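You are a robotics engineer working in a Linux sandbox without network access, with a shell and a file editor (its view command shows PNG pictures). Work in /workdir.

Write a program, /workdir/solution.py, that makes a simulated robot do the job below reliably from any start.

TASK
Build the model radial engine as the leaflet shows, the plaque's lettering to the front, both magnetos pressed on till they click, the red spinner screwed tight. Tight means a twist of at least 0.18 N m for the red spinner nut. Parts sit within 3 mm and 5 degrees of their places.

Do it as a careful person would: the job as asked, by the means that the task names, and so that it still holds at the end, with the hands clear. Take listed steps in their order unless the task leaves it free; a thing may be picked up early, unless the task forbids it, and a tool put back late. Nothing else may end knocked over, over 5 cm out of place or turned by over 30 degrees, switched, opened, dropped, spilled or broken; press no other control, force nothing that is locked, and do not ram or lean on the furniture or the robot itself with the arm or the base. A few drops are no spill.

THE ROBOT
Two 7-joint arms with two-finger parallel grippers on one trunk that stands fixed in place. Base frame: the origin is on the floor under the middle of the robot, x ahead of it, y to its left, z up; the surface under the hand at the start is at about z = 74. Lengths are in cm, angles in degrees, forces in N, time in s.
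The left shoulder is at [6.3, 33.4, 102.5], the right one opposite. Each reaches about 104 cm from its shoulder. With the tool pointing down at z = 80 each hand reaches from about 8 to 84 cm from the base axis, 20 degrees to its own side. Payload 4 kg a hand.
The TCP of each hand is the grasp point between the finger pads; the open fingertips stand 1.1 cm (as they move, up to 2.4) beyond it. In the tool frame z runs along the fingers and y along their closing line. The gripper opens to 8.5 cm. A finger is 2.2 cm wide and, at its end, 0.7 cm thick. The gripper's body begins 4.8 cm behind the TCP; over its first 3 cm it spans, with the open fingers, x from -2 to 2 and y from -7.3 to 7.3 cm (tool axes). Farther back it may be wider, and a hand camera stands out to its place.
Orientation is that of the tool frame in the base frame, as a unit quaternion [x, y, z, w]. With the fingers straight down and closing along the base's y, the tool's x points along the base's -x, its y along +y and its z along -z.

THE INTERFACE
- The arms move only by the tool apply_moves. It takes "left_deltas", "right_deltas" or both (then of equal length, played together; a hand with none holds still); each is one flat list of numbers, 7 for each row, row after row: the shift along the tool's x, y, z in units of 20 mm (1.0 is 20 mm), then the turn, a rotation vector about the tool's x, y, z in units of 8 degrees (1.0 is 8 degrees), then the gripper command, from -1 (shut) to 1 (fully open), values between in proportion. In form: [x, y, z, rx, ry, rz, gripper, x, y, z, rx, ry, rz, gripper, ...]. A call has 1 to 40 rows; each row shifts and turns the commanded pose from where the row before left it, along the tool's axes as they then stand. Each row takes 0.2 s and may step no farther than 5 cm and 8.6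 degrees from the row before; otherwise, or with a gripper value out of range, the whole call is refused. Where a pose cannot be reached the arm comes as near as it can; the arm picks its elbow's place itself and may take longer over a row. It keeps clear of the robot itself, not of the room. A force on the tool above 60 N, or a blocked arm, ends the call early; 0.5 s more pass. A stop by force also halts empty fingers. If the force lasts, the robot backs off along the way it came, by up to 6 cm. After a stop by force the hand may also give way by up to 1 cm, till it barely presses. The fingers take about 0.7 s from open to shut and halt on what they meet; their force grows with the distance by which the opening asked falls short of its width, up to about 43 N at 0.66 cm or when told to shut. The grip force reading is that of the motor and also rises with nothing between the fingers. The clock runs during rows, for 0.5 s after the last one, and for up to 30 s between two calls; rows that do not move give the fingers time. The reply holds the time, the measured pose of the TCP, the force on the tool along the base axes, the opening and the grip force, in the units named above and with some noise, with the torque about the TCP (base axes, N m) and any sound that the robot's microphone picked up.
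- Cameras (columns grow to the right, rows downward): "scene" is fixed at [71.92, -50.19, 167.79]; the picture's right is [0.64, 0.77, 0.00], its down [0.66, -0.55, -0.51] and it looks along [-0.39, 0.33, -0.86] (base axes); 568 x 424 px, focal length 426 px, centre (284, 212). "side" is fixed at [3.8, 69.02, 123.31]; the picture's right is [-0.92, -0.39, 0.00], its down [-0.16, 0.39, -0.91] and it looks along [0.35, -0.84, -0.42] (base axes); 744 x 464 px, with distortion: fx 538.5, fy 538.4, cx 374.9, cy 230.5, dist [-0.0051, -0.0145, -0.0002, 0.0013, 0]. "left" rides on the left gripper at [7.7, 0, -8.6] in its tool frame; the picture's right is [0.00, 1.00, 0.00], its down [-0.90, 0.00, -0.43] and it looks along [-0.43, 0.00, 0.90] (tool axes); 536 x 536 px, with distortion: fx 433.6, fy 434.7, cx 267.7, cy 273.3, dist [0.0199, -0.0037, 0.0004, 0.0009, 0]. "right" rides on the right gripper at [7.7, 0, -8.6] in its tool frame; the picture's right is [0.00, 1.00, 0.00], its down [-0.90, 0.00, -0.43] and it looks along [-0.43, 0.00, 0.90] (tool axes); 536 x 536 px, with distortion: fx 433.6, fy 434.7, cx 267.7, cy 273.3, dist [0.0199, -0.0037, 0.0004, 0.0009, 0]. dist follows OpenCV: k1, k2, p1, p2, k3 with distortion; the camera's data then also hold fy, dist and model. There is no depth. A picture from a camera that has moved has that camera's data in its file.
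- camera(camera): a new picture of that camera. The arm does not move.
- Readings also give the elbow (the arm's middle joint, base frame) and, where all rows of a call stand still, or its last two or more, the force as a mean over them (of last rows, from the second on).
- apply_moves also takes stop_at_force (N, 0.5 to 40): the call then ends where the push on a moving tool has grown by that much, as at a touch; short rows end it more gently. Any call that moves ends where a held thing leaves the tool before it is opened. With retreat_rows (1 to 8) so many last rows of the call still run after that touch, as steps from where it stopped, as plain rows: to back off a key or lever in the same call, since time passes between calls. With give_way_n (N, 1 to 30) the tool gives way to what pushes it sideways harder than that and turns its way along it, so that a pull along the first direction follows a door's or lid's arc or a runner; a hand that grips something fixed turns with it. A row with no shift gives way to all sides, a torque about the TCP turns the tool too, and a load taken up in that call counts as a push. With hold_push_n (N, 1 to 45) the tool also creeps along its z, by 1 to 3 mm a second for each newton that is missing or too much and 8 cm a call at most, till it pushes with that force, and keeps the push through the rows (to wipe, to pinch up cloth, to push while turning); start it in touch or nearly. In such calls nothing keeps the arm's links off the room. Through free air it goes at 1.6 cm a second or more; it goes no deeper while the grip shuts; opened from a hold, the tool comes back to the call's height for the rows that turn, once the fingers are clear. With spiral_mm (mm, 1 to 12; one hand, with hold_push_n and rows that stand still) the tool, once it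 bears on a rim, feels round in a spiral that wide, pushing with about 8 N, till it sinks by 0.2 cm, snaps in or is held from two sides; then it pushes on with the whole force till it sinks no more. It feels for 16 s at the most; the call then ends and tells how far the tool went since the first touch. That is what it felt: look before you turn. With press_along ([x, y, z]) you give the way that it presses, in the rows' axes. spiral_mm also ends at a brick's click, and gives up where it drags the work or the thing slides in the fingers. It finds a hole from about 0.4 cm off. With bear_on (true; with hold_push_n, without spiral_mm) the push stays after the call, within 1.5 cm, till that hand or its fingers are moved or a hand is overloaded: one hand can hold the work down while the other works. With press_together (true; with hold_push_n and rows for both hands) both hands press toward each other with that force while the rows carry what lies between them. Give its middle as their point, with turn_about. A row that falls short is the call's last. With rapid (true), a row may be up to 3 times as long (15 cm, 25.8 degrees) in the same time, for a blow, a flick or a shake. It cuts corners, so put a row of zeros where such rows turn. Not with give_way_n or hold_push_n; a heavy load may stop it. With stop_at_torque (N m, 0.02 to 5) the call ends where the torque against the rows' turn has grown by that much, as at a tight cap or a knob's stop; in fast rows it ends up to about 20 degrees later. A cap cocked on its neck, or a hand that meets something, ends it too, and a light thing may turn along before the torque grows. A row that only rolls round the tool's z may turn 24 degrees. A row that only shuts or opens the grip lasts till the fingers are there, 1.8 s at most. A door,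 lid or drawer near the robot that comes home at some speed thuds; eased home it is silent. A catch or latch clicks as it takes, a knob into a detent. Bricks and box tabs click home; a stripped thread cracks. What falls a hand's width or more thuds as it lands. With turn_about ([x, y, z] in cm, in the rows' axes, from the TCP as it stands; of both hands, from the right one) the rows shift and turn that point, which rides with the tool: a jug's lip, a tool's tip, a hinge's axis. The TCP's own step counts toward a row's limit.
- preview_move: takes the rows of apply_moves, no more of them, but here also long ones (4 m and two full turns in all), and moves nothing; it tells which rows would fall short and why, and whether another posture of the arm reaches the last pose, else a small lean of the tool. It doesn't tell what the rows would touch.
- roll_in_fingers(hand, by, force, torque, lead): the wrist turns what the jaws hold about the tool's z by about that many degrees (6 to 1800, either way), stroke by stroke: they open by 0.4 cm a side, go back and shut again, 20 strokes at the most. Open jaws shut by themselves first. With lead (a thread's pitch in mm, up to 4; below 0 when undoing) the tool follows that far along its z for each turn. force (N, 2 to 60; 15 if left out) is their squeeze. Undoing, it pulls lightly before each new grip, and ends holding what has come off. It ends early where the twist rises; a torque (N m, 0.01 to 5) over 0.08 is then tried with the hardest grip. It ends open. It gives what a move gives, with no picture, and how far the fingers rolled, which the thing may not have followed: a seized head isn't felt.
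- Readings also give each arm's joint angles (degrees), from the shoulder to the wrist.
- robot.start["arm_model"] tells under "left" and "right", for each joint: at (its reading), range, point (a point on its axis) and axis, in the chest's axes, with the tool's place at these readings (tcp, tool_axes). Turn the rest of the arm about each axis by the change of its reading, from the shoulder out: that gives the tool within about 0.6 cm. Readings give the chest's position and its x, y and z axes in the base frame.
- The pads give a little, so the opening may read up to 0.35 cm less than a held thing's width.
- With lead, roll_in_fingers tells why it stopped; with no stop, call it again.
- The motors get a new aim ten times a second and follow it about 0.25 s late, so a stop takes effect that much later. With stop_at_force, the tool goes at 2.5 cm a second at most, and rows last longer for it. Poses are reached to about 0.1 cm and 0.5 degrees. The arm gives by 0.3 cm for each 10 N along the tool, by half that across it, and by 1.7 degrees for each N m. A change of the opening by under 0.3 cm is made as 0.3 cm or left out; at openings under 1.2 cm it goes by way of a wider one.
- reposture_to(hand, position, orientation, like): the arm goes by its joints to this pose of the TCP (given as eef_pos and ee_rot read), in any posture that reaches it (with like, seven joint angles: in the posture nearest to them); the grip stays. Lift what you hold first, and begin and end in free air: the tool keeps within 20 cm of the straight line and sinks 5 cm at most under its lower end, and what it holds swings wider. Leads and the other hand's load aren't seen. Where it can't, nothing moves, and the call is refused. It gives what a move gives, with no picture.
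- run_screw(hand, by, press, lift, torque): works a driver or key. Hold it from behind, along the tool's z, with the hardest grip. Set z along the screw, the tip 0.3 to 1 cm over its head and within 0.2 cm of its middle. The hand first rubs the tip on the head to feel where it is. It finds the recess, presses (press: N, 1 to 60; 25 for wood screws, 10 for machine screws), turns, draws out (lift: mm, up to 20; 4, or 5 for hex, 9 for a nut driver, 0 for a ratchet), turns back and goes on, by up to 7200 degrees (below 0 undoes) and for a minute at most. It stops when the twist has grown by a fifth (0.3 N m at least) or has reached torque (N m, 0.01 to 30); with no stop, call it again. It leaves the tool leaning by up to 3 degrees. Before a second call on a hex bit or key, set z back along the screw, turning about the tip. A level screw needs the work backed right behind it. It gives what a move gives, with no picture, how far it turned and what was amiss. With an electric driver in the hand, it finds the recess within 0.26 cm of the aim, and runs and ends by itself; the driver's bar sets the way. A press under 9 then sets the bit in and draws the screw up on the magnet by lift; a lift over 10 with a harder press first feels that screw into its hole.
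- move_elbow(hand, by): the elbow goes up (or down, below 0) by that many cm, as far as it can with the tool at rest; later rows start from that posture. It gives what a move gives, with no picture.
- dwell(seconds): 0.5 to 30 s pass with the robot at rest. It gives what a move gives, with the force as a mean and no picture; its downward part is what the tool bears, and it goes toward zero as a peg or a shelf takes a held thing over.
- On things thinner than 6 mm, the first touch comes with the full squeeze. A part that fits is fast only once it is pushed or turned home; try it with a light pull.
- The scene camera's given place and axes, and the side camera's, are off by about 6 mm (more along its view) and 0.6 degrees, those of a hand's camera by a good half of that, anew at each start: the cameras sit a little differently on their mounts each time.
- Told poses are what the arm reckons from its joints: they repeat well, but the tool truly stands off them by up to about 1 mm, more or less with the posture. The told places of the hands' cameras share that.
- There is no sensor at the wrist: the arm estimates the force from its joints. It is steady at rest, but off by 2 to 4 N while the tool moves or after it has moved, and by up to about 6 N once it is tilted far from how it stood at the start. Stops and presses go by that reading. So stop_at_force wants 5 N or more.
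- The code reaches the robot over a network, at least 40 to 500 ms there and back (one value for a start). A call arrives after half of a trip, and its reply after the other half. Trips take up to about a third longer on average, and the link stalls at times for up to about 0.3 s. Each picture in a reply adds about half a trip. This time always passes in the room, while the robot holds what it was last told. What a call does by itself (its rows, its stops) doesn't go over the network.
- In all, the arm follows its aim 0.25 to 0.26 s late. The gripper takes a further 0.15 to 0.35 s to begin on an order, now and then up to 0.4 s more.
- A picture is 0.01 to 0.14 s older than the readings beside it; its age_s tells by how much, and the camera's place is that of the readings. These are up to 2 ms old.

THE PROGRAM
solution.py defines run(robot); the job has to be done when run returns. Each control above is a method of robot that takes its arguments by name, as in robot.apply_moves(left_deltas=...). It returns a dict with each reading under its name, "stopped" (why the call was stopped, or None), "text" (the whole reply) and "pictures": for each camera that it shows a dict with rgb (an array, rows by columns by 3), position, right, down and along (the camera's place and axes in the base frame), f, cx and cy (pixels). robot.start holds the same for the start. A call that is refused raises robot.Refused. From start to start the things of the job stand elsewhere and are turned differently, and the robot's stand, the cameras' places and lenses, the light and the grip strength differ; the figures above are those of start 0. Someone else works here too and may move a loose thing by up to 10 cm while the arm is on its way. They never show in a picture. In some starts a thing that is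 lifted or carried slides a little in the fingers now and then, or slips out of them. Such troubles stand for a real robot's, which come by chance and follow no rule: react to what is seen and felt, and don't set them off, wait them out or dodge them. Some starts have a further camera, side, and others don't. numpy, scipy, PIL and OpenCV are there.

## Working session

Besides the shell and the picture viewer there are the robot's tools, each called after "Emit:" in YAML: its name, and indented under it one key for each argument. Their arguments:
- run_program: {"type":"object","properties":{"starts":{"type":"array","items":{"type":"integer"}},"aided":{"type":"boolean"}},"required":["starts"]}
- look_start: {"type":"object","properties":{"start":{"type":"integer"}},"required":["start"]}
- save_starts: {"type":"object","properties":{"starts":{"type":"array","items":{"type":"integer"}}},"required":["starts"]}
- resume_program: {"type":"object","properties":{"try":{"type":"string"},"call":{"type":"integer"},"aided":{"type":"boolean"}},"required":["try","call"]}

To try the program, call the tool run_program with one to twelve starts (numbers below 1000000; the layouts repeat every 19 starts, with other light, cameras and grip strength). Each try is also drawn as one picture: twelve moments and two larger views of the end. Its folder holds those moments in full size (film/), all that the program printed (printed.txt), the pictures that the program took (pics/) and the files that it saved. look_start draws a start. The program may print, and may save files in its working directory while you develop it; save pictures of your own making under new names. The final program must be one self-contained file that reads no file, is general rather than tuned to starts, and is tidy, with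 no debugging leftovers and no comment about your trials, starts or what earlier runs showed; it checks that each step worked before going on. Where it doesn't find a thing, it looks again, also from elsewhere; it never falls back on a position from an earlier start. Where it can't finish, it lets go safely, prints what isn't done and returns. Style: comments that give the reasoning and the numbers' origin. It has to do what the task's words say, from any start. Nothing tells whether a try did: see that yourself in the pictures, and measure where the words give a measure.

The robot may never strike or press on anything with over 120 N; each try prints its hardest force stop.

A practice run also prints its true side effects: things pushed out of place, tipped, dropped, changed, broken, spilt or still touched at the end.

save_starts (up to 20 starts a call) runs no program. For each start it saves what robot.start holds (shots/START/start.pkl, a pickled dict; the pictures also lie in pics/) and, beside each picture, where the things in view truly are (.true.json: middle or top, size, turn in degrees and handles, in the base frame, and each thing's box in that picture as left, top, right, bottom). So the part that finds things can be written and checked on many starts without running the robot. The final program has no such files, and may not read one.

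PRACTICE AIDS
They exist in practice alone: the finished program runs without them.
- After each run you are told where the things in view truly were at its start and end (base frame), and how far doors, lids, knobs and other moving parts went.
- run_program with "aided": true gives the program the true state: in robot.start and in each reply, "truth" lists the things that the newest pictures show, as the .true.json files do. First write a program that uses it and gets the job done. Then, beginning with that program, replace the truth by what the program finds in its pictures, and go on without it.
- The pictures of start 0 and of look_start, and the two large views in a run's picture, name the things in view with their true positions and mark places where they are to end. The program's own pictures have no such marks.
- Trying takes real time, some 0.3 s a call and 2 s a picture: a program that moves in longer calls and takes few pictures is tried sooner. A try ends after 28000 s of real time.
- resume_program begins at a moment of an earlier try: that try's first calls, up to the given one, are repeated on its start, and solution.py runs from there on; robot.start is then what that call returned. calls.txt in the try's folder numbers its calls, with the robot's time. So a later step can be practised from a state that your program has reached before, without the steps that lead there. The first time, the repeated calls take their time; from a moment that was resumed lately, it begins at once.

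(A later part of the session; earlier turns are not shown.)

View /workdir/v/scenes0.png

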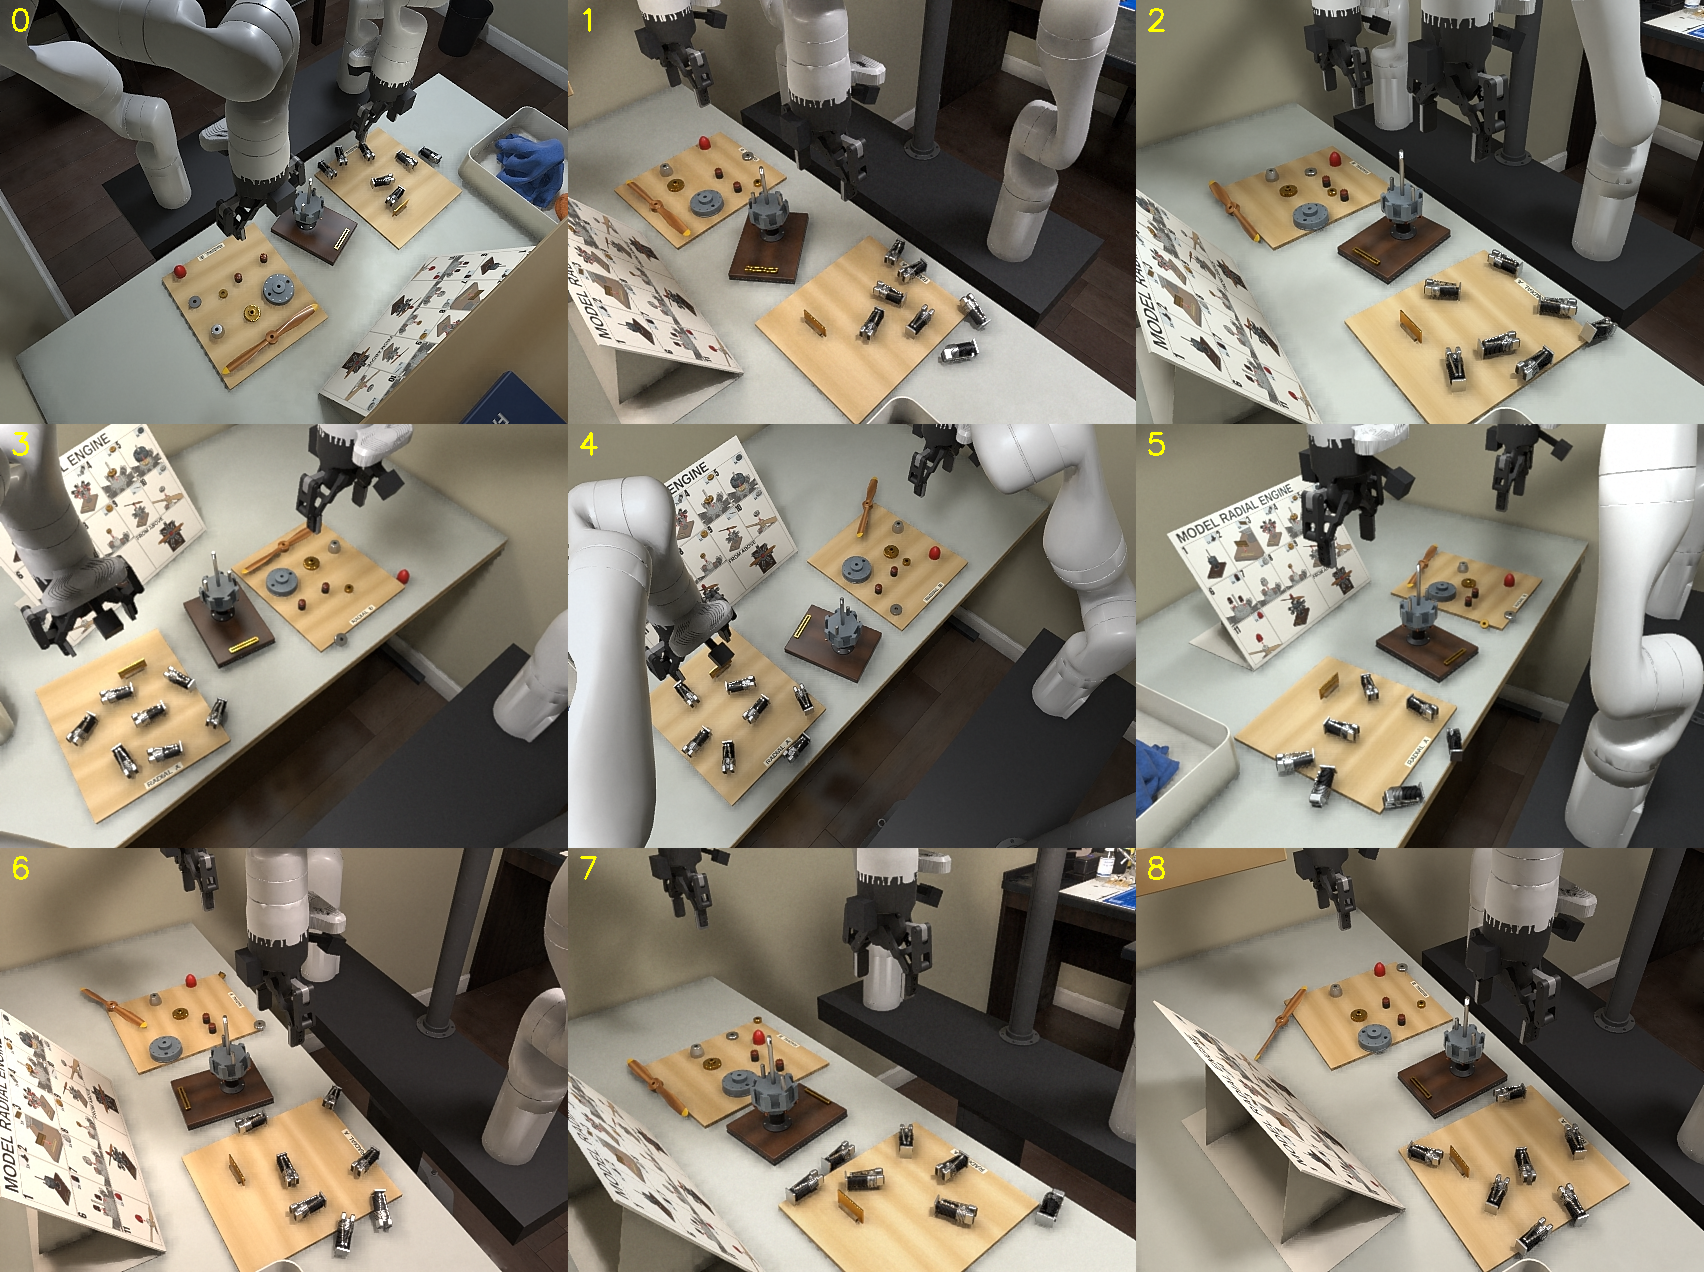

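View /workdir/v/scenes1.png

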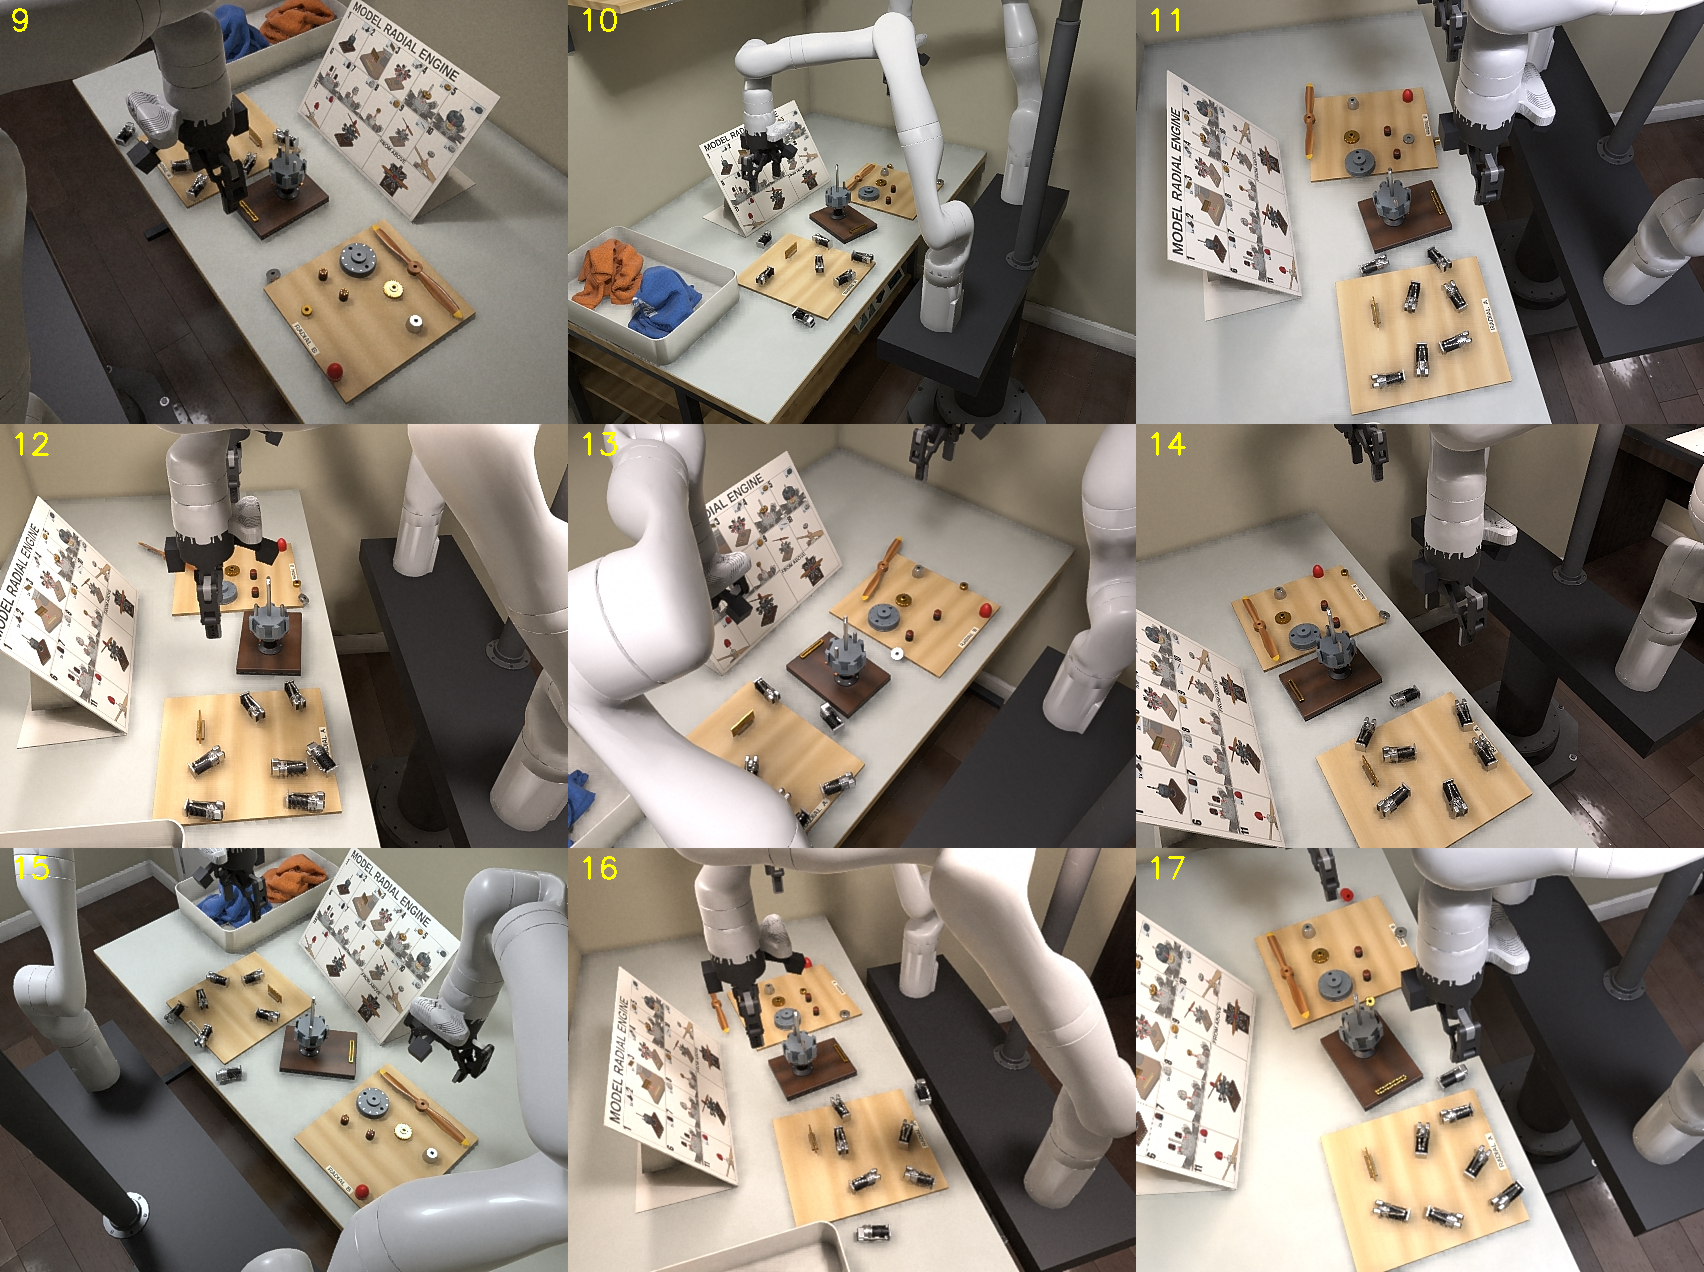

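```bash
cd /workdir; python3 -c "
import json,glob
for s in range(19):
    T={}
    for f in glob.glob(f'shots/{s}/pics/*.true.json'):
        for t in json.load(open(f))['things']:
            T[(t['name'],tuple(t['centre']))]=t
    print('==',s)
    for k in sorted(T):
        t=T[k]; print('  ',t['name'][:15],t['centre'],t['yaw'],t['tilt'] or '',(t['size'],t['foot_top_z']) if s<2 else '',{a:b for a,b in t.items() if a not in ('name','centre','size','yaw','tilt','foot_top_z','box')} or '',end=';')
    print()
"
```

```text
== 0
   brass plaque [47.5, 9.0, 76.2] -88.0  ([5.6, 0.3, 2.7], [74.9, 77.6]) ;   cam gear [45.0, -36.8, 75.6] 178.0  ([3.8, 3.8, 1.4], [74.9, 76.3]) ;   engine cylinder [25.9, 8.6, 76.2] -30.0 4 ([6.0, 2.6, 2.7], [74.7, 77.8]) ;   engine cylinder [26.8, 2.5, 76.2] -4.0 3 ([6.0, 2.6, 2.7], [74.7, 77.8]) ;   engine cylinder [29.0, 15.3, 76.3] -19.0  ([6.0, 2.6, 2.7], [74.9, 77.6]) ;   engine cylinder [38.0, 21.7, 76.3] 2.0  ([6.0, 2.6, 2.7], [74.9, 77.6]) ;   engine cylinder [38.8, 11.5, 76.3] 64.0  ([6.0, 2.6, 2.7], [74.9, 77.6]) ;   engine cylinder [40.8, 28.8, 75.3] 4.0 90 ([6.0, 2.6, 2.7], [73.8, 76.7]) ;   engine cylinder [44.3, 10.3, 76.3] -81.0  ([6.0, 2.6, 2.7], [74.9, 77.6]) ;   engine stand [37.4, -11.4, 83.9] 109.0  ([13.0, 17.8, 19.9], [74.0, 93.9]) ;   front cover [44.5, -28.8, 76.3] -94.0  ([7.2, 7.0, 2.8], [74.9, 77.7]) ;   hub plate [34.7, -45.1, 75.3] -174.0  ([2.8, 2.8, 0.8], [74.9, 75.7]) ;   magneto [36.2, -26.6, 76.0] 73.0  ([1.9, 1.9, 2.3], [74.9, 77.2]) ;   nose case [43.4, -45.0, 76.0] -94.0  ([3.0, 3.0, 2.2], [74.9, 77.1]) ;   thrust collar [37.2, -39.1, 75.4] -121.0  ([2.0, 2.0, 1.0], [74.9, 75.9]) ;   wooden propelle [52.0, -36.8, 75.6] -94.0  ([25.0, 2.8, 1.4], [74.9, 76.3]) ;
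== 1
   brass plaque [47.6, 19.5, 76.2] -90.0  ([5.6, 0.3, 2.7], [74.9, 77.6]) ;   cam gear [45.4, -30.8, 75.6] 90.0  ([3.8, 3.8, 1.4], [74.9, 76.3]) ;   engine cylinder [25.6, 18.7, 76.2] 19.0 5 ([6.0, 2.6, 2.7], [74.6, 77.9]) ;   engine cylinder [25.6, 37.9, 76.1] -102.0 14 ([6.0, 2.6, 2.7], [74.0, 78.2]) ;   engine cylinder [26.6, 24.2, 76.2] -8.0 3 ([6.0, 2.6, 2.7], [74.7, 77.8]) ;   engine cylinder [33.6, 40.5, 75.3] -33.0 102 ([6.0, 2.6, 2.7], [73.7, 76.9]) ;   engine cylinder [33.7, 24.7, 76.3] -73.0  ([6.0, 2.6, 2.7], [74.9, 77.6]) ;   engine cylinder [34.3, 32.4, 76.3] -176.0  ([6.0, 2.6, 2.7], [74.9, 77.6]) ;   engine cylinder [40.6, 26.8, 76.3] 17.0  ([6.0, 2.6, 2.7], [74.9, 77.6]) ;   engine stand [41.1, -1.4, 83.9] 130.0  ([13.0, 17.8, 19.9], [74.0, 93.9]) ;   front cover [43.8, -20.4, 76.3] -88.0  ([7.2, 7.0, 2.8], [74.9, 77.7]) ;   hub plate [27.4, -27.6, 75.3] 81.0  ([2.8, 2.8, 0.8], [74.9, 75.7]) ;   magneto [36.1, -19.6, 76.0] -88.0  ([1.9, 1.9, 2.3], [74.9, 77.2]) ;   nose case [44.4, -36.7, 76.0] -88.0  ([3.0, 3.0, 2.2], [74.9, 77.1]) ;   thrust collar [31.6, -18.0, 75.4] 115.0  ([2.0, 2.0, 1.0], [74.9, 75.9]) ;   wooden propelle [52.1, -27.6, 75.6] -88.0  ([25.0, 2.8, 1.4], [74.9, 76.3]) ;
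== 2
   brass plaque [47.2, 28.6, 76.2] -92.0   ;   cam gear [43.7, -18.9, 75.6] -88.0   ;   engine cylinder [24.4, 47.1, 75.9] 174.0 22  ;   engine cylinder [25.1, 27.3, 76.3] -74.0   ;   engine cylinder [26.1, 40.0, 76.3] 131.0   ;   engine cylinder [37.6, 45.6, 76.3] 0.0   ;   engine cylinder [38.0, 25.5, 76.3] -46.0   ;   engine cylinder [39.1, 39.7, 76.3] 157.0   ;   engine cylinder [47.0, 39.0, 76.3] -122.0   ;   engine stand [35.9, 9.1, 83.9] 101.0   ;   front cover [44.8, -7.3, 76.3] 37.0   ;   hub plate [36.2, -22.8, 75.3] 41.0   ;   magneto [35.7, -9.2, 76.0] -88.0   ;   nose case [44.0, -26.2, 76.0] -88.0   ;   thrust collar [36.7, -12.5, 75.4] 100.0   ;   wooden propelle [55.8, -20.0, 75.4] 89.0 35  ;
== 3
   brass plaque [60.7, 17.3, 76.2] -96.0   ;   cam gear [59.0, -28.4, 75.6] -89.0   ;   engine cylinder [42.1, 21.7, 76.3] 67.0   ;   engine cylinder [42.3, 10.5, 76.1] 124.0 16  ;   engine cylinder [45.3, 27.9, 76.3] 177.0   ;   engine cylinder [50.1, 20.0, 76.3] 82.0   ;   engine cylinder [52.7, 11.6, 76.3] 21.0   ;   engine cylinder [55.5, 30.6, 76.3] 114.0   ;   engine cylinder [57.6, 22.3, 76.3] 71.0   ;   engine stand [58.2, -4.0, 83.9] -101.0   ;   front cover [58.9, -19.4, 76.3] -89.0   ;   hub plate [39.7, -19.0, 75.0] -37.0 28  ;   magneto [51.2, -18.5, 76.0] -89.0   ;   nose case [59.1, -35.7, 76.0] -89.0   ;   thrust collar [48.1, -29.6, 75.4] 65.0   ;   wooden propelle [67.0, -26.9, 75.6] -89.0   ;
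== 4
   brass plaque [62.6, 9.5, 76.2] -90.0   ;   cam gear [55.7, -39.5, 75.6] 85.0   ;   engine cylinder [38.3, 11.1, 75.4] 92.0   ;   engine cylinder [44.2, 3.1, 76.3] -22.0   ;   engine cylinder [46.6, 21.4, 76.3] 140.0   ;   engine cylinder [49.8, 11.0, 76.3] 96.0   ;   engine cylinder [53.5, 23.4, 76.3] 98.0   ;   engine cylinder [56.2, 9.5, 76.3] -125.0   ;   engine cylinder [62.9, 18.3, 76.3] 177.0   ;   engine stand [49.1, -11.3, 83.9] 106.0   ;   front cover [58.3, -29.5, 76.3] -90.0   ;   hub plate [44.1, -27.1, 75.3] 105.0   ;   magneto [50.6, -28.5, 76.0] -90.0   ;   nose case [59.3, -46.6, 76.0] 88.0   ;   thrust collar [50.9, -39.5, 75.4] -93.0   ;   wooden propelle [70.2, -47.4, 75.5] 121.0 13  ;
== 5
   brass plaque [57.1, 29.5, 76.2] -91.0   ;   cam gear [50.3, -19.7, 75.6] 175.0   ;   engine cylinder [30.6, 30.1, 75.4] -59.0 180  ;   engine cylinder [32.9, 43.6, 75.8] 44.0 101  ;   engine cylinder [38.9, 26.3, 76.3] 169.0   ;   engine cylinder [44.3, 48.2, 75.8] 110.0 95  ;   engine cylinder [48.4, 37.6, 76.3] -174.0   ;   engine cylinder [50.0, 26.4, 76.3] 138.0   ;   engine cylinder [50.8, 46.6, 76.3] 44.0   ;   engine stand [47.3, 8.6, 83.9] -103.0   ;   front cover [54.1, -12.1, 76.3] -92.0   ;   hub plate [36.0, -11.1, 75.3] 130.0   ;   magneto [46.4, -10.8, 76.0] -92.0   ;   nose case [54.6, -25.6, 76.0] -141.0   ;   thrust collar [39.9, -5.3, 75.0] 73.0 38  ;   wooden propelle [64.9, -22.6, 75.6] 101.0   ;
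== 6
   brass plaque [52.6, 14.5, 76.2] -90.0   ;   cam gear [44.8, -33.0, 75.6] -62.0   ;   engine cylinder [29.0, 8.5, 76.1] 39.0 15  ;   engine cylinder [32.2, 24.2, 76.3] 18.0   ;   engine cylinder [35.3, 33.0, 75.9] 65.0 19  ;   engine cylinder [42.9, 33.6, 75.9] -132.0 13  ;   engine cylinder [45.0, 19.0, 76.3] 81.0   ;   engine cylinder [45.5, 6.3, 76.3] -1.0   ;   engine cylinder [45.5, 26.8, 76.3] 1.0   ;   engine stand [46.8, -5.0, 83.9] 84.0   ;   front cover [52.3, -22.3, 76.3] -104.0   ;   hub plate [30.3, -19.9, 75.3] 44.0   ;   magneto [40.6, -23.5, 76.0] -90.0   ;   nose case [48.3, -40.8, 76.0] -90.0   ;   thrust collar [29.2, -43.5, 75.0] -55.0 40  ;   wooden propelle [58.2, -43.8, 75.6] 112.0   ;
== 7
   brass plaque [57.6, 14.5, 76.2] -90.0   ;   cam gear [53.1, -34.5, 75.6] -177.0   ;   engine cylinder [34.6, 33.6, 75.3] -162.0 90  ;   engine cylinder [40.0, 19.0, 76.3] 0.0   ;   engine cylinder [40.9, 9.7, 76.3] -136.0   ;   engine cylinder [46.7, 25.3, 76.3] 113.0   ;   engine cylinder [51.6, 4.4, 75.4] -175.0   ;   engine cylinder [52.3, 11.8, 76.3] 144.0   ;   engine cylinder [60.3, 7.0, 76.3] -178.0   ;   engine stand [52.0, -9.1, 83.9] -84.0   ;   front cover [52.7, -24.1, 76.3] -88.0   ;   hub plate [43.9, -41.8, 75.3] 27.0   ;   magneto [43.4, -24.0, 76.0] -28.0   ;   nose case [53.4, -40.4, 76.0] -88.0   ;   thrust collar [35.7, -44.0, 75.4] -135.0   ;   wooden propelle [65.3, -35.1, 75.3] -89.0 32  ;
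== 8
   brass plaque [46.1, 14.0, 76.2] -91.0   ;   cam gear [42.6, -30.4, 75.6] 163.0   ;   engine cylinder [26.5, 21.2, 76.3] -115.0   ;   engine cylinder [29.3, 6.4, 76.3] -15.0   ;   engine cylinder [35.4, 30.2, 76.2] -102.0 4  ;   engine cylinder [37.2, 20.6, 76.3] 65.0   ;   engine cylinder [44.2, 31.3, 76.3] -173.0   ;   engine cylinder [44.5, 22.5, 76.3] -147.0   ;   engine cylinder [50.3, 9.7, 76.3] 126.0   ;   engine stand [35.3, -4.0, 83.9] 92.0   ;   front cover [43.3, -21.6, 76.3] 127.0   ;   hub plate [25.1, -41.3, 75.3] 26.0   ;   magneto [35.6, -23.5, 76.0] -90.0   ;   nose case [43.3, -40.8, 76.0] -90.0   ;   thrust collar [28.7, -26.4, 75.4] -71.0   ;   wooden propelle [57.8, -38.1, 75.1] -138.0 20  ;
== 9
   brass plaque [67.6, 14.5, 76.2] -90.0   ;   cam gear [67.5, -34.4, 75.6] 82.0   ;   engine cylinder [43.1, 34.1, 75.3] 32.0 90  ;   engine cylinder [43.9, 24.7, 76.1] 23.0 14  ;   engine cylinder [49.0, 8.5, 76.3] 31.0   ;   engine cylinder [49.6, 15.8, 76.3] -26.0   ;   engine cylinder [61.5, 7.8, 76.3] 35.0   ;   engine cylinder [67.4, 29.2, 76.3] -48.0   ;   engine cylinder [73.2, 10.0, 76.3] 114.0   ;   engine stand [62.1, -3.5, 83.9] -88.0   ;   front cover [66.0, -25.7, 76.3] -91.0   ;   hub plate [50.8, -18.6, 74.8] 136.0 20  ;   magneto [58.4, -24.5, 76.0] -91.0   ;   nose case [65.8, -42.0, 76.0] -91.0   ;   thrust collar [51.5, -28.7, 75.4] -123.0   ;   wooden propelle [73.9, -33.3, 75.6] -91.0   ;
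== 10
   brass plaque [52.6, 29.5, 76.2] -90.0   ;   cam gear [48.3, -18.5, 75.6] -90.0   ;   engine cylinder [33.1, 32.9, 76.3] -111.0   ;   engine cylinder [33.2, 22.8, 76.3] -174.0   ;   engine cylinder [34.7, 49.9, 75.3] 174.0 102  ;   engine cylinder [42.0, 31.2, 76.3] 125.0   ;   engine cylinder [47.1, 21.3, 76.3] -7.0   ;   engine cylinder [52.1, 42.4, 76.3] 95.0   ;   engine cylinder [63.2, 27.6, 75.3] -85.0 90  ;   engine stand [48.1, 8.0, 83.9] -112.0   ;   front cover [48.3, -9.5, 76.3] -90.0   ;   hub plate [31.0, -28.8, 75.3] -106.0   ;   magneto [40.6, -8.5, 76.0] -90.0   ;   nose case [50.2, -25.0, 76.0] -118.0   ;   thrust collar [51.2, -30.9, 75.0] 179.0 90  ;   wooden propelle [56.3, -17.0, 75.6] -90.0   ;
== 11
   brass plaque [57.6, 29.5, 76.2] -90.0   ;   cam gear [56.5, -15.8, 75.6] 123.0   ;   engine cylinder [41.5, 29.4, 76.3] -73.0   ;   engine cylinder [42.9, 20.9, 76.1] 115.0 15  ;   engine cylinder [43.7, 38.4, 76.3] -171.0   ;   engine cylinder [49.9, 27.9, 76.3] 67.0   ;   engine cylinder [50.5, 40.4, 76.3] 80.0   ;   engine cylinder [56.3, 19.2, 75.4] -167.0   ;   engine cylinder [57.2, 42.5, 76.3] 0.0   ;   engine stand [48.0, 8.4, 83.9] -82.0   ;   front cover [55.6, -7.3, 76.3] 94.0   ;   hub plate [43.0, -12.6, 75.3] -76.0   ;   magneto [46.6, -8.1, 76.0] 135.0   ;   nose case [54.8, -26.2, 76.0] -93.0   ;   thrust collar [36.2, -10.8, 75.0] -94.0 90  ;   wooden propelle [66.1, -23.3, 75.6] -95.0   ;
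== 12
   brass plaque [57.6, 14.5, 76.2] -90.0   ;   cam gear [51.2, -33.3, 75.6] 45.0   ;   engine cylinder [36.8, 22.9, 76.2] -62.0 90  ;   engine cylinder [40.0, 8.9, 76.3] 107.0   ;   engine cylinder [40.5, 30.4, 76.3] 170.0   ;   engine cylinder [42.5, 24.3, 76.3] -2.0   ;   engine cylinder [48.1, 11.0, 76.3] 118.0   ;   engine cylinder [56.2, 21.9, 76.3] -148.0   ;   engine cylinder [56.4, 30.6, 76.3] 167.0   ;   engine stand [43.4, -7.5, 83.9] -7.0   ;   front cover [53.7, -24.4, 76.3] -89.0   ;   hub plate [34.9, -21.0, 75.2] -108.0 39  ;   magneto [46.0, -23.5, 76.0] -89.0   ;   nose case [53.9, -40.7, 76.0] -89.0   ;   thrust collar [35.8, -26.6, 75.4] 35.0   ;   wooden propelle [67.4, -41.3, 75.2] -45.0 10  ;
== 13
   brass plaque [52.6, 9.5, 76.2] -90.0   ;   cam gear [48.1, -37.0, 75.6] 39.0   ;   engine cylinder [30.3, 24.8, 76.2] -24.0 6  ;   engine cylinder [30.6, 7.9, 76.3] -120.0   ;   engine cylinder [31.6, 18.0, 76.3] 90.0   ;   engine cylinder [36.3, 17.5, 76.3] -88.0   ;   engine cylinder [40.8, -2.2, 75.3] -15.0 90  ;   engine cylinder [44.0, 15.8, 76.3] -51.0   ;   engine cylinder [54.2, 1.4, 76.3] 173.0   ;   engine stand [46.8, -11.6, 83.9] 86.0   ;   front cover [48.3, -29.5, 76.3] -90.0   ;   hub plate [40.0, -23.3, 75.0] -113.0 28  ;   magneto [40.6, -28.5, 76.0] -90.0   ;   nose case [50.7, -46.8, 76.0] 161.0   ;   thrust collar [39.6, -49.7, 75.4] -102.0   ;   wooden propelle [58.6, -43.1, 75.6] -75.0   ;
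== 14
   brass plaque [66.0, 24.9, 76.2] -90.0   ;   cam gear [65.6, -22.2, 75.6] -33.0   ;   engine cylinder [44.9, 23.5, 76.3] -108.0   ;   engine cylinder [46.4, 32.3, 76.3] -97.0   ;   engine cylinder [52.3, 13.2, 75.3] 2.0 90  ;   engine cylinder [56.0, 36.8, 76.3] 80.0   ;   engine cylinder [59.8, 24.5, 76.3] -22.0   ;   engine cylinder [63.3, 17.7, 76.3] -137.0   ;   engine cylinder [65.0, 31.9, 76.3] 14.0   ;   engine stand [63.3, 0.7, 83.9] 93.0   ;   front cover [63.5, -13.2, 76.3] -18.0   ;   hub plate [44.2, -11.0, 75.0] -100.0 30  ;   magneto [55.6, -13.5, 76.0] -90.0   ;   nose case [63.3, -30.8, 76.0] -90.0   ;   thrust collar [45.7, -30.6, 75.4] 115.0   ;   wooden propelle [71.3, -22.0, 75.6] -90.0   ;
== 15
   brass plaque [52.6, 24.5, 76.2] -90.0   ;   cam gear [48.3, -23.5, 75.6] -90.0   ;   engine cylinder [28.8, 12.7, 75.6] 150.0 138  ;   engine cylinder [29.4, 36.0, 76.1] -180.0 30  ;   engine cylinder [30.3, 24.9, 76.3] -150.0   ;   engine cylinder [36.9, 35.0, 76.3] -113.0   ;   engine cylinder [44.4, 38.4, 76.3] 118.0   ;   engine cylinder [46.5, 20.0, 76.3] -60.0   ;   engine cylinder [51.9, 32.9, 76.3] -15.0   ;   engine stand [49.3, 3.8, 83.9] 42.0   ;   front cover [48.3, -14.5, 76.3] -90.0   ;   hub plate [30.2, -33.1, 75.3] -17.0   ;   magneto [40.6, -13.5, 76.0] -90.0   ;   nose case [48.3, -30.8, 76.0] -90.0   ;   thrust collar [40.3, -35.6, 75.0] 145.0 40  ;   wooden propelle [56.3, -22.0, 75.6] -90.0   ;
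== 16
   brass plaque [47.1, 9.7, 76.2] -91.0   ;   cam gear [45.0, -37.5, 75.6] -80.0   ;   engine cylinder [20.3, 4.3, 75.3] -96.0 90  ;   engine cylinder [28.5, 14.5, 76.3] -123.0   ;   engine cylinder [29.6, 24.6, 76.3] -38.0   ;   engine cylinder [39.4, 3.9, 76.3] -79.0   ;   engine cylinder [40.0, 22.1, 76.3] -171.0   ;   engine cylinder [41.6, 31.7, 75.3] -15.0 90  ;   engine cylinder [41.8, 12.1, 76.3] 83.0   ;   engine stand [42.2, -10.8, 83.9] -81.0   ;   front cover [44.2, -29.2, 76.3] -9.0   ;   hub plate [29.1, -27.0, 75.3] -85.0   ;   magneto [36.3, -29.7, 76.0] 54.0   ;   nose case [46.4, -43.1, 76.0] 16.0   ;   thrust collar [37.4, -39.8, 75.4] 159.0   ;   wooden propelle [61.4, -42.4, 74.7] 96.0   ;
== 17
   brass plaque [56.7, 20.3, 76.2] -91.0   ;   cam gear [53.0, -28.1, 75.6] -84.0   ;   engine cylinder [36.5, 33.6, 76.3] 20.0   ;   engine cylinder [36.7, 9.0, 75.3] -173.0 90  ;   engine cylinder [39.1, 16.6, 76.3] -1.0   ;   engine cylinder [39.1, 26.5, 76.3] -144.0   ;   engine cylinder [46.7, 19.2, 76.3] -115.0   ;   engine cylinder [47.8, 33.2, 76.3] 143.0   ;   engine cylinder [55.8, 29.4, 76.3] -34.0   ;   engine stand [50.3, -0.4, 83.9] -167.0   ;   front cover [52.2, -19.1, 76.3] -84.0   ;   hub plate [34.6, -28.5, 75.3] 74.0   ;   magneto [45.2, -19.2, 76.0] -64.0   ;   nose case [53.7, -35.3, 76.0] -84.0   ;   thrust collar [46.5, -13.4, 75.0] -77.0 35  ;   wooden propelle [60.8, -25.8, 75.6] -84.0   ;
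== 18
   brass plaque [52.2, 8.1, 76.2] -91.0   ;   cam gear [48.3, -38.5, 75.6] -90.0   ;   engine cylinder [34.6, 4.3, 76.3] -1.0   ;   engine cylinder [34.7, 11.1, 76.3] 121.0   ;   engine cylinder [38.5, 21.8, 76.3] -85.0   ;   engine cylinder [44.9, 22.5, 76.3] -86.0   ;   engine cylinder [45.1, 7.0, 76.3] 175.0   ;   engine cylinder [47.3, 0.0, 76.2] 96.0 7  ;   engine cylinder [52.1, 17.3, 76.3] -118.0   ;   engine stand [46.3, -11.9, 83.9] -89.0   ;   front cover [48.3, -29.5, 76.3] -90.0   ;   hub plate [36.9, -24.3, 75.3] 129.0   ;   magneto [41.7, -27.1, 76.0] -125.0   ;   nose case [48.3, -45.8, 76.0] -90.0   ;   thrust collar [37.0, -30.4, 75.4] 90.0   ;   wooden propelle [56.3, -37.0, 75.6] -90.0   ;
```

```bash
cd /workdir; mkdir -p src; cat > src/base0.py <<'EOF'
import numpy as np, cv2, pickle, time
from scipy.spatial.transform import Rotation as Rot

def down(yaw):
    return Rot.from_euler('z', yaw, degrees=True).as_matrix() @ np.diag([-1., 1., -1.])

class Arm:
    def __init__(s, robot, side):
        s.robot, s.side = robot, side
        s.take(robot.start); s.g = 1.0
    def take(s, r):
        s.r = r
        s.p = np.array(r[s.side + '_eef_pos'], float)
        s.R = Rot.from_quat(r[s.side + '_ee_rot']).as_matrix()
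    def rows(s, p0, R0, p1, R1, g, step=4.0, turn=8.0):
        rv = Rot.from_matrix(R0.T @ R1).as_rotvec()
        n = int(max(1, np.ceil(np.linalg.norm(p1 - p0) / step), np.ceil(np.degrees(np.linalg.norm(rv)) / turn)))
        out = []
        for i in range(n):
            Ri = R0 @ Rot.from_rotvec(rv * i / n).as_matrix()
            out.append(list(Ri.T @ (p1 - p0) / n / 2) + list(np.degrees(rv) / n / 8) + [g])
        return out
    def go(s, p, R=None, g=None, step=4.0, **kw):
        R = s.R if R is None else R
        if g is not None: s.g = g
        rows = s.rows(s.p, s.R, np.array(p, float), R, s.g, step)
        for i in range(0, len(rows), 40):
            r = s.robot.apply_moves(**{s.side + '_deltas': [float(x) for row in rows[i:i+40] for x in row]}, **kw)
            s.take(r)
        return r

CAM_P = np.array([7.7, 0, -8.6]); CAM_R = np.array([[0, 1, 0], [-.902, 0, -.431], [-.431, 0, .902]]).T
def cam_pose(eye, target, downhint):
    a = np.array(target, float) - eye; a /= np.linalg.norm(a)
    d = np.array(downhint, float); d -= a * (a @ d); d /= np.linalg.norm(d)
    Rc = np.c_[np.cross(d, a), d, a]
    R = Rot.from_matrix(Rc @ CAM_R.T).as_matrix()
    return np.array(eye) - R @ CAM_P, R
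EOF
cat src/base0.py > solution.py; cat >> solution.py <<'EOF'
def run(robot):
    print([m for m in dir(robot) if not m.startswith('_')])
    print(robot.start.get('truth'))
    L = Arm(robot, 'left'); Rr = Arm(robot, 'right')
    r = L.go([35, 25, 105]); print(r['text']); print(r.keys(), r['pictures'].keys())
    for eye, tg in [((40,-12,112),(68,-12,86))]:
        p, R = cam_pose(eye, tg, (0,0,1))
        print(p)
        r = Rr.go(p, R); print(r['text'])
        r = robot.camera(camera='right'); print(r['text'], r.keys()); print(r.get('truth'))
    robot.camera(camera='scene')
    robot.camera(camera='side')
EOF
```

```text
(no output)
```

Emit:
run_program:
  starts: [0]
  aided: true

```text
start 0: the program ran to its end; ended at 7 s after 5 calls; force stops 0; side effects: none; picture: runs/002_start0/film.png
truly, at the start (base frame, cm): engine stand middle [37.4, -11.4, 83.9], turned 109.0 degrees; engine cylinder middle [29.0, 15.3, 76.3], turned -19.0 degrees; engine cylinder middle [25.9, 8.6, 76.2], turned -30.0 degrees; engine cylinder middle [26.8, 2.5, 76.2], turned -4.0 degrees; engine cylinder middle [38.0, 21.7, 76.3], turned 2.0 degrees; engine cylinder middle [44.3, 10.3, 76.3], turned -81.0 degrees; engine cylinder middle [40.8, 28.8, 75.3], turned 4.0 degrees; engine cylinder middle [38.8, 11.5, 76.3], turned 64.0 degrees; brass plaque middle [47.5, 9.0, 76.2], turned -88.0 degrees; cam gear middle [45.0, -36.8, 75.6], turned 178.0 degrees; front cover middle [44.5, -28.8, 76.3], turned -94.0 degrees; nose case middle [43.4, -45.0, 76.0], turned -94.0 degrees; thrust collar middle [37.2, -39.1, 75.4], turned -121.0 degrees; wooden propeller middle [52.0, -36.8, 75.6], turned -94.0 degrees; hub plate middle [34.7, -45.1, 75.3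], turned -174.0 degrees; magneto middle [36.2, -26.6, 76.0], turned 73.0 degrees
truly, at the end (base frame, cm): engine stand middle [37.4, -11.4, 83.9], turned 109.0 degrees; engine cylinder middle [29.0, 15.3, 76.3], turned -19.0 degrees; engine cylinder middle [25.9, 8.6, 76.2], turned -30.0 degrees; engine cylinder middle [26.8, 2.5, 76.2], turned -4.0 degrees; engine cylinder middle [38.0, 21.7, 76.3], turned 2.0 degrees; engine cylinder middle [44.3, 10.3, 76.3], turned -81.0 degrees; engine cylinder middle [40.8, 28.8, 75.3], turned 4.0 degrees; engine cylinder middle [38.8, 11.5, 76.3], turned 64.0 degrees; brass plaque middle [47.5, 9.0, 76.2], turned -88.0 degrees; cam gear middle [45.0, -36.8, 75.6], turned 178.0 degrees; front cover middle [44.5, -28.8, 76.3], turned -94.0 degrees; nose case middle [43.4, -45.0, 76.0], turned -94.0 degrees; thrust collar middle [37.2, -39.1, 75.4], turned -121.0 degrees; wooden propeller middle [52.0, -36.8, 75.6], turned -94.0 degrees; hub plate middle [34.7, -45.1, 75.3], turned -174.0 degrees; magneto middle [36.2, -26.6, 76.0], turned 73.0 degrees
ight_joint angles: [-14.5, 24.7, -68.5, 91.5, 42.4, 68.7, 118.4]
right_elbow: [22.32, -38.21, 140.91]
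right joints allow a turn about the tool's z of: [320.0, -70.0]
chest position: [0.0, -0.0, 102.49]
chest axes: [[1.0, 0.0001, 0.0], [-0.0001, 1.0, 0.0], [0.0, 0.0, 1.0]]
taken dict_keys(['stopped', 'text', 'taken', 'truth', 'pictures'])
[{'name': 'engine stand', 'centre': [37.4, -11.4, 83.9], 'size': [13.0, 17.8, 19.9], 'yaw': 109.0, 'tilt': 0, 'foot_top_z': [74.0, 93.9]}, {'name': 'engine cylinder', 'centre': [29.0, 15.3, 76.3], 'size': [6.0, 2.6, 2.7], 'yaw': -19.0, 'tilt': 0, 'foot_top_z': [74.9, 77.6]}, {'name': 'engine cylinder', 'centre': [25.9, 8.6, 76.2], 'size': [6.0, 2.6, 2.7], 'yaw': -30.0, 'tilt': 4, 'foot_top_z': [74.7, 77.8]}, {'name': 'engine cylinder', 'centre': [26.8, 2.5, 76.2], 'size': [6.0, 2.6, 2.7], 'yaw': -4.0, 'tilt': 3, 'foot_top_z': [74.7, 77.8]}, {'name': 'engine cylinder', 'centre': [38.0, 21.7, 76.3], 'size': [6.0, 2.6, 2.7], 'yaw': 2.0, 'tilt': 0, 'foot_top_z': [74.9, 77.6]}, {'name': 'engine cylinder', 'centre': [44.3, 10.3, 76.3], 'size': [6.0, 2.6, 2.7], 'yaw': -81.0, 'tilt': 0, 'foot_top_z': [74.9, 77.6]}, {'name': 'engine cylinder', 'centre': [40.8, 28.8, 75.3], 'size': [6.0, 2.6, 2.7], 'yaw': 4.0, 'tilt': 90, 'foot_top_z': [73.8, 76.7]}, {'name': 'engine cylinder', 'centre': [38.8, 11.5, 76.3], 'size': [6.0, 2.6, 2.7], 'yaw': 64.0, 'tilt': 0, 'foot_top_z': [74.9, 77.6]}, {'name': 'brass plaque', 'centre': [47.5, 9.0, 76.2], 'size': [5.6, 0.3, 2.7], 'yaw': -88.0, 'tilt': 0, 'foot_top_z': [74.9, 77.6]}, {'name': 'cam gear', 'centre': [45.0, -36.8, 75.6], 'size': [3.8, 3.8, 1.4], 'yaw': 178.0, 'tilt': 0, 'foot_top_z': [74.9, 76.3]}, {'name': 'front cover', 'centre': [44.5, -28.8, 76.3], 'size': [7.2, 7.0, 2.8], 'yaw': -94.0, 'tilt': 0, 'foot_top_z': [74.9, 77.7]}, {'name': 'nose case', 'centre': [43.4, -45.0, 76.0], 'size': [3.0, 3.0, 2.2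], 'yaw': -94.0, 'tilt': 0, 'foot_top_z': [74.9, 77.1]}, {'name': 'thrust collar', 'centre': [37.2, -39.1, 75.4], 'size': [2.0, 2.0, 1.0], 'yaw': -121.0, 'tilt': 0, 'foot_top_z': [74.9, 75.9]}, {'name': 'wooden propeller', 'centre': [52.0, -36.8, 75.6], 'size': [25.0, 2.8, 1.4], 'yaw': -94.0, 'tilt': 0, 'foot_top_z': [74.9, 76.3]}, {'name': 'hub plate', 'centre': [34.7, -45.1, 75.3], 'size': [2.8, 2.8, 0.8], 'yaw': -174.0, 'tilt': 0, 'foot_top_z': [74.9, 75.7]}, {'name': 'magneto', 'centre': [36.2, -26.6, 76.0], 'size': [1.9, 1.9, 2.3], 'yaw': 73.0, 'tilt': 0, 'foot_top_z': [74.9, 77.2]}]
```

```bash
cd /workdir; ls -R runs/002_start0; cut -c1-400 runs/002_start0/printed.txt | head -70; cat runs/002_start0/calls.txt | cut -c1-300
```

```text
runs/002_start0:
calls.txt
film
film.png
pics
printed.txt
solution.py

runs/002_start0/film:
00_0s.png
01_0s.png
02_0s.png
03_6s.png
04_6s.png
05_6s.png
06_6s.png
07_6s.png
08_6s.png
09_7s.png
10_7s.png
11_7s.png

runs/002_start0/pics:
000_left.json
000_left.png
000_right.json
000_right.png
000_scene.json
000_scene.png
000_side.json
000_side.png
003_right.json
003_right.png
004_scene.json
004_scene.png
005_side.json
005_side.png
['Refused', 'start']
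[{'name': 'engine stand', 'centre': [37.4, -11.4, 83.9], 'size': [13.0, 17.8, 19.9], 'yaw': 109.0, 'tilt': 0, 'foot_top_z': [74.0, 93.9]}, {'name': 'engine cylinder', 'centre': [29.0, 15.3, 76.3], 'size': [6.0, 2.6, 2.7], 'yaw': -19.0, 'tilt': 0, 'foot_top_z': [74.9, 77.6]}, {'name': 'engine cylinder', 'centre': [25.9, 8.6, 76.2], 'size': [6.0, 2.6, 2.7], 'yaw': -30.0, 'tilt': 4, 'foot_top_z': [74
time_s: 2.2
left_eef_pos: [34.9, 25.05, 104.97]
left_ee_rot: [-0.001, 1.0, -0.002, 0.001]
left_wrist_force: [-0.1, 0.0, 0.2]
left_moment: [-0.06, 0.05, 0.09]
left_finger_gap: 8.51
left_grasp_force: 0.0
left_joint angles: [18.5, -0.6, 3.4, 106.5, -0.1, 73.9, 164.9]
left_elbow: [5.8, 33.62, 144.61]
right_eef_pos: [44.3, -31.56, 111.4]
right_ee_rot: [-0.001, 1.0, 0.001, 0.001]
right_wrist_force: [-0.3, -0.2, 0.4]
right_moment: [0.0, 0.02, 0.05]
right_finger_gap: 8.51
right_grasp_force: 0.1
right_joint angles: [-49.1, 27.4, -82.2, 82.1, 27.1, 93.4, 149.8]
right_elbow: [17.49, -47.91, 140.1]
left joints allow a turn about the tool's z of: [10.0, -340.0]
chest position: [0.0, -0.0, 102.49]
chest axes: [[1.0, 0.0001, 0.0], [-0.0001, 1.0, 0.0], [0.0, 0.0, 1.0]]
dict_keys(['stopped', 'text', 'time_s', 'left_eef_pos', 'left_ee_rot', 'left_wrist_force', 'left_moment', 'left_finger_gap', 'left_grasp_force', 'left_joint angles', 'left_elbow', 'right_eef_pos', 'right_ee_rot', 'right_wrist_force', 'right_moment', 'right_finger_gap', 'right_grasp_force', 'right_joint angles', 'right_elbow', "left joints allow a turn about the tool's z of", 'chest position', 'che
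[ 50.32347068 -12.         106.83512312]
time_s: 4.5
left_eef_pos: [34.92, 25.0, 104.97]
left_ee_rot: [0.0, 1.0, 0.0, 0.001]
left_wrist_force: [-0.3, -0.2, 0.4]
left_moment: [0.04, 0.15, 0.23]
left_finger_gap: 8.51
left_grasp_force: 0.0
left_joint angles: [18.6, -0.5, 3.3, 106.4, 0.0, 73.9, 164.7]
left_elbow: [5.88, 33.61, 144.61]
right_eef_pos: [50.25, -12.04, 106.84]
right_ee_rot: [-0.001, 0.982, -0.001, 0.187]
right_wrist_force: [0.5, -2.1, 0.3]
right_moment: [0.1, 0.0, 0.26]
right_finger_gap: 8.51
right_grasp_force: 0.0
right_joint angles: [-14.5, 24.7, -68.5, 91.5, 42.4, 68.7, 118.4]
right_elbow: [22.32, -38.21, 140.91]
right joints allow a turn about the tool's z of: [320.0, -70.0]
chest position: [0.0, -0.0, 102.49]
chest axes: [[1.0, 0.0001, 0.0], [-0.0001, 1.0, 0.0], [0.0, 0.0, 1.0]]
taken dict_keys(['stopped', 'text', 'taken', 'truth', 'pictures'])
[{'name': 'engine stand', 'centre': [37.4, -11.4, 83.9], 'size': [13.0, 17.8, 19.9], 'yaw': 109.0, 'tilt': 0, 'foot_top_z': [74.0, 93.9]}, {'name': 'engine cylinder', 'centre': [29.0, 15.3, 76.3], 'size': [6.0, 2.6, 2.7], 'yaw': -19.0, 'tilt': 0, 'foot_top_z': [74.9, 77.6]}, {'name': 'engine cylinder', 'centre': [25.9, 8.6, 76.2], 'size': [6.0, 2.6, 2.7], 'yaw': -30.0, 'tilt': 4, 'foot_top_z': [74
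1 2.2 s apply_moves
2 4.5 s apply_moves
3 5.0 s camera
4 5.6 s camera
5 6.2 s camera
```

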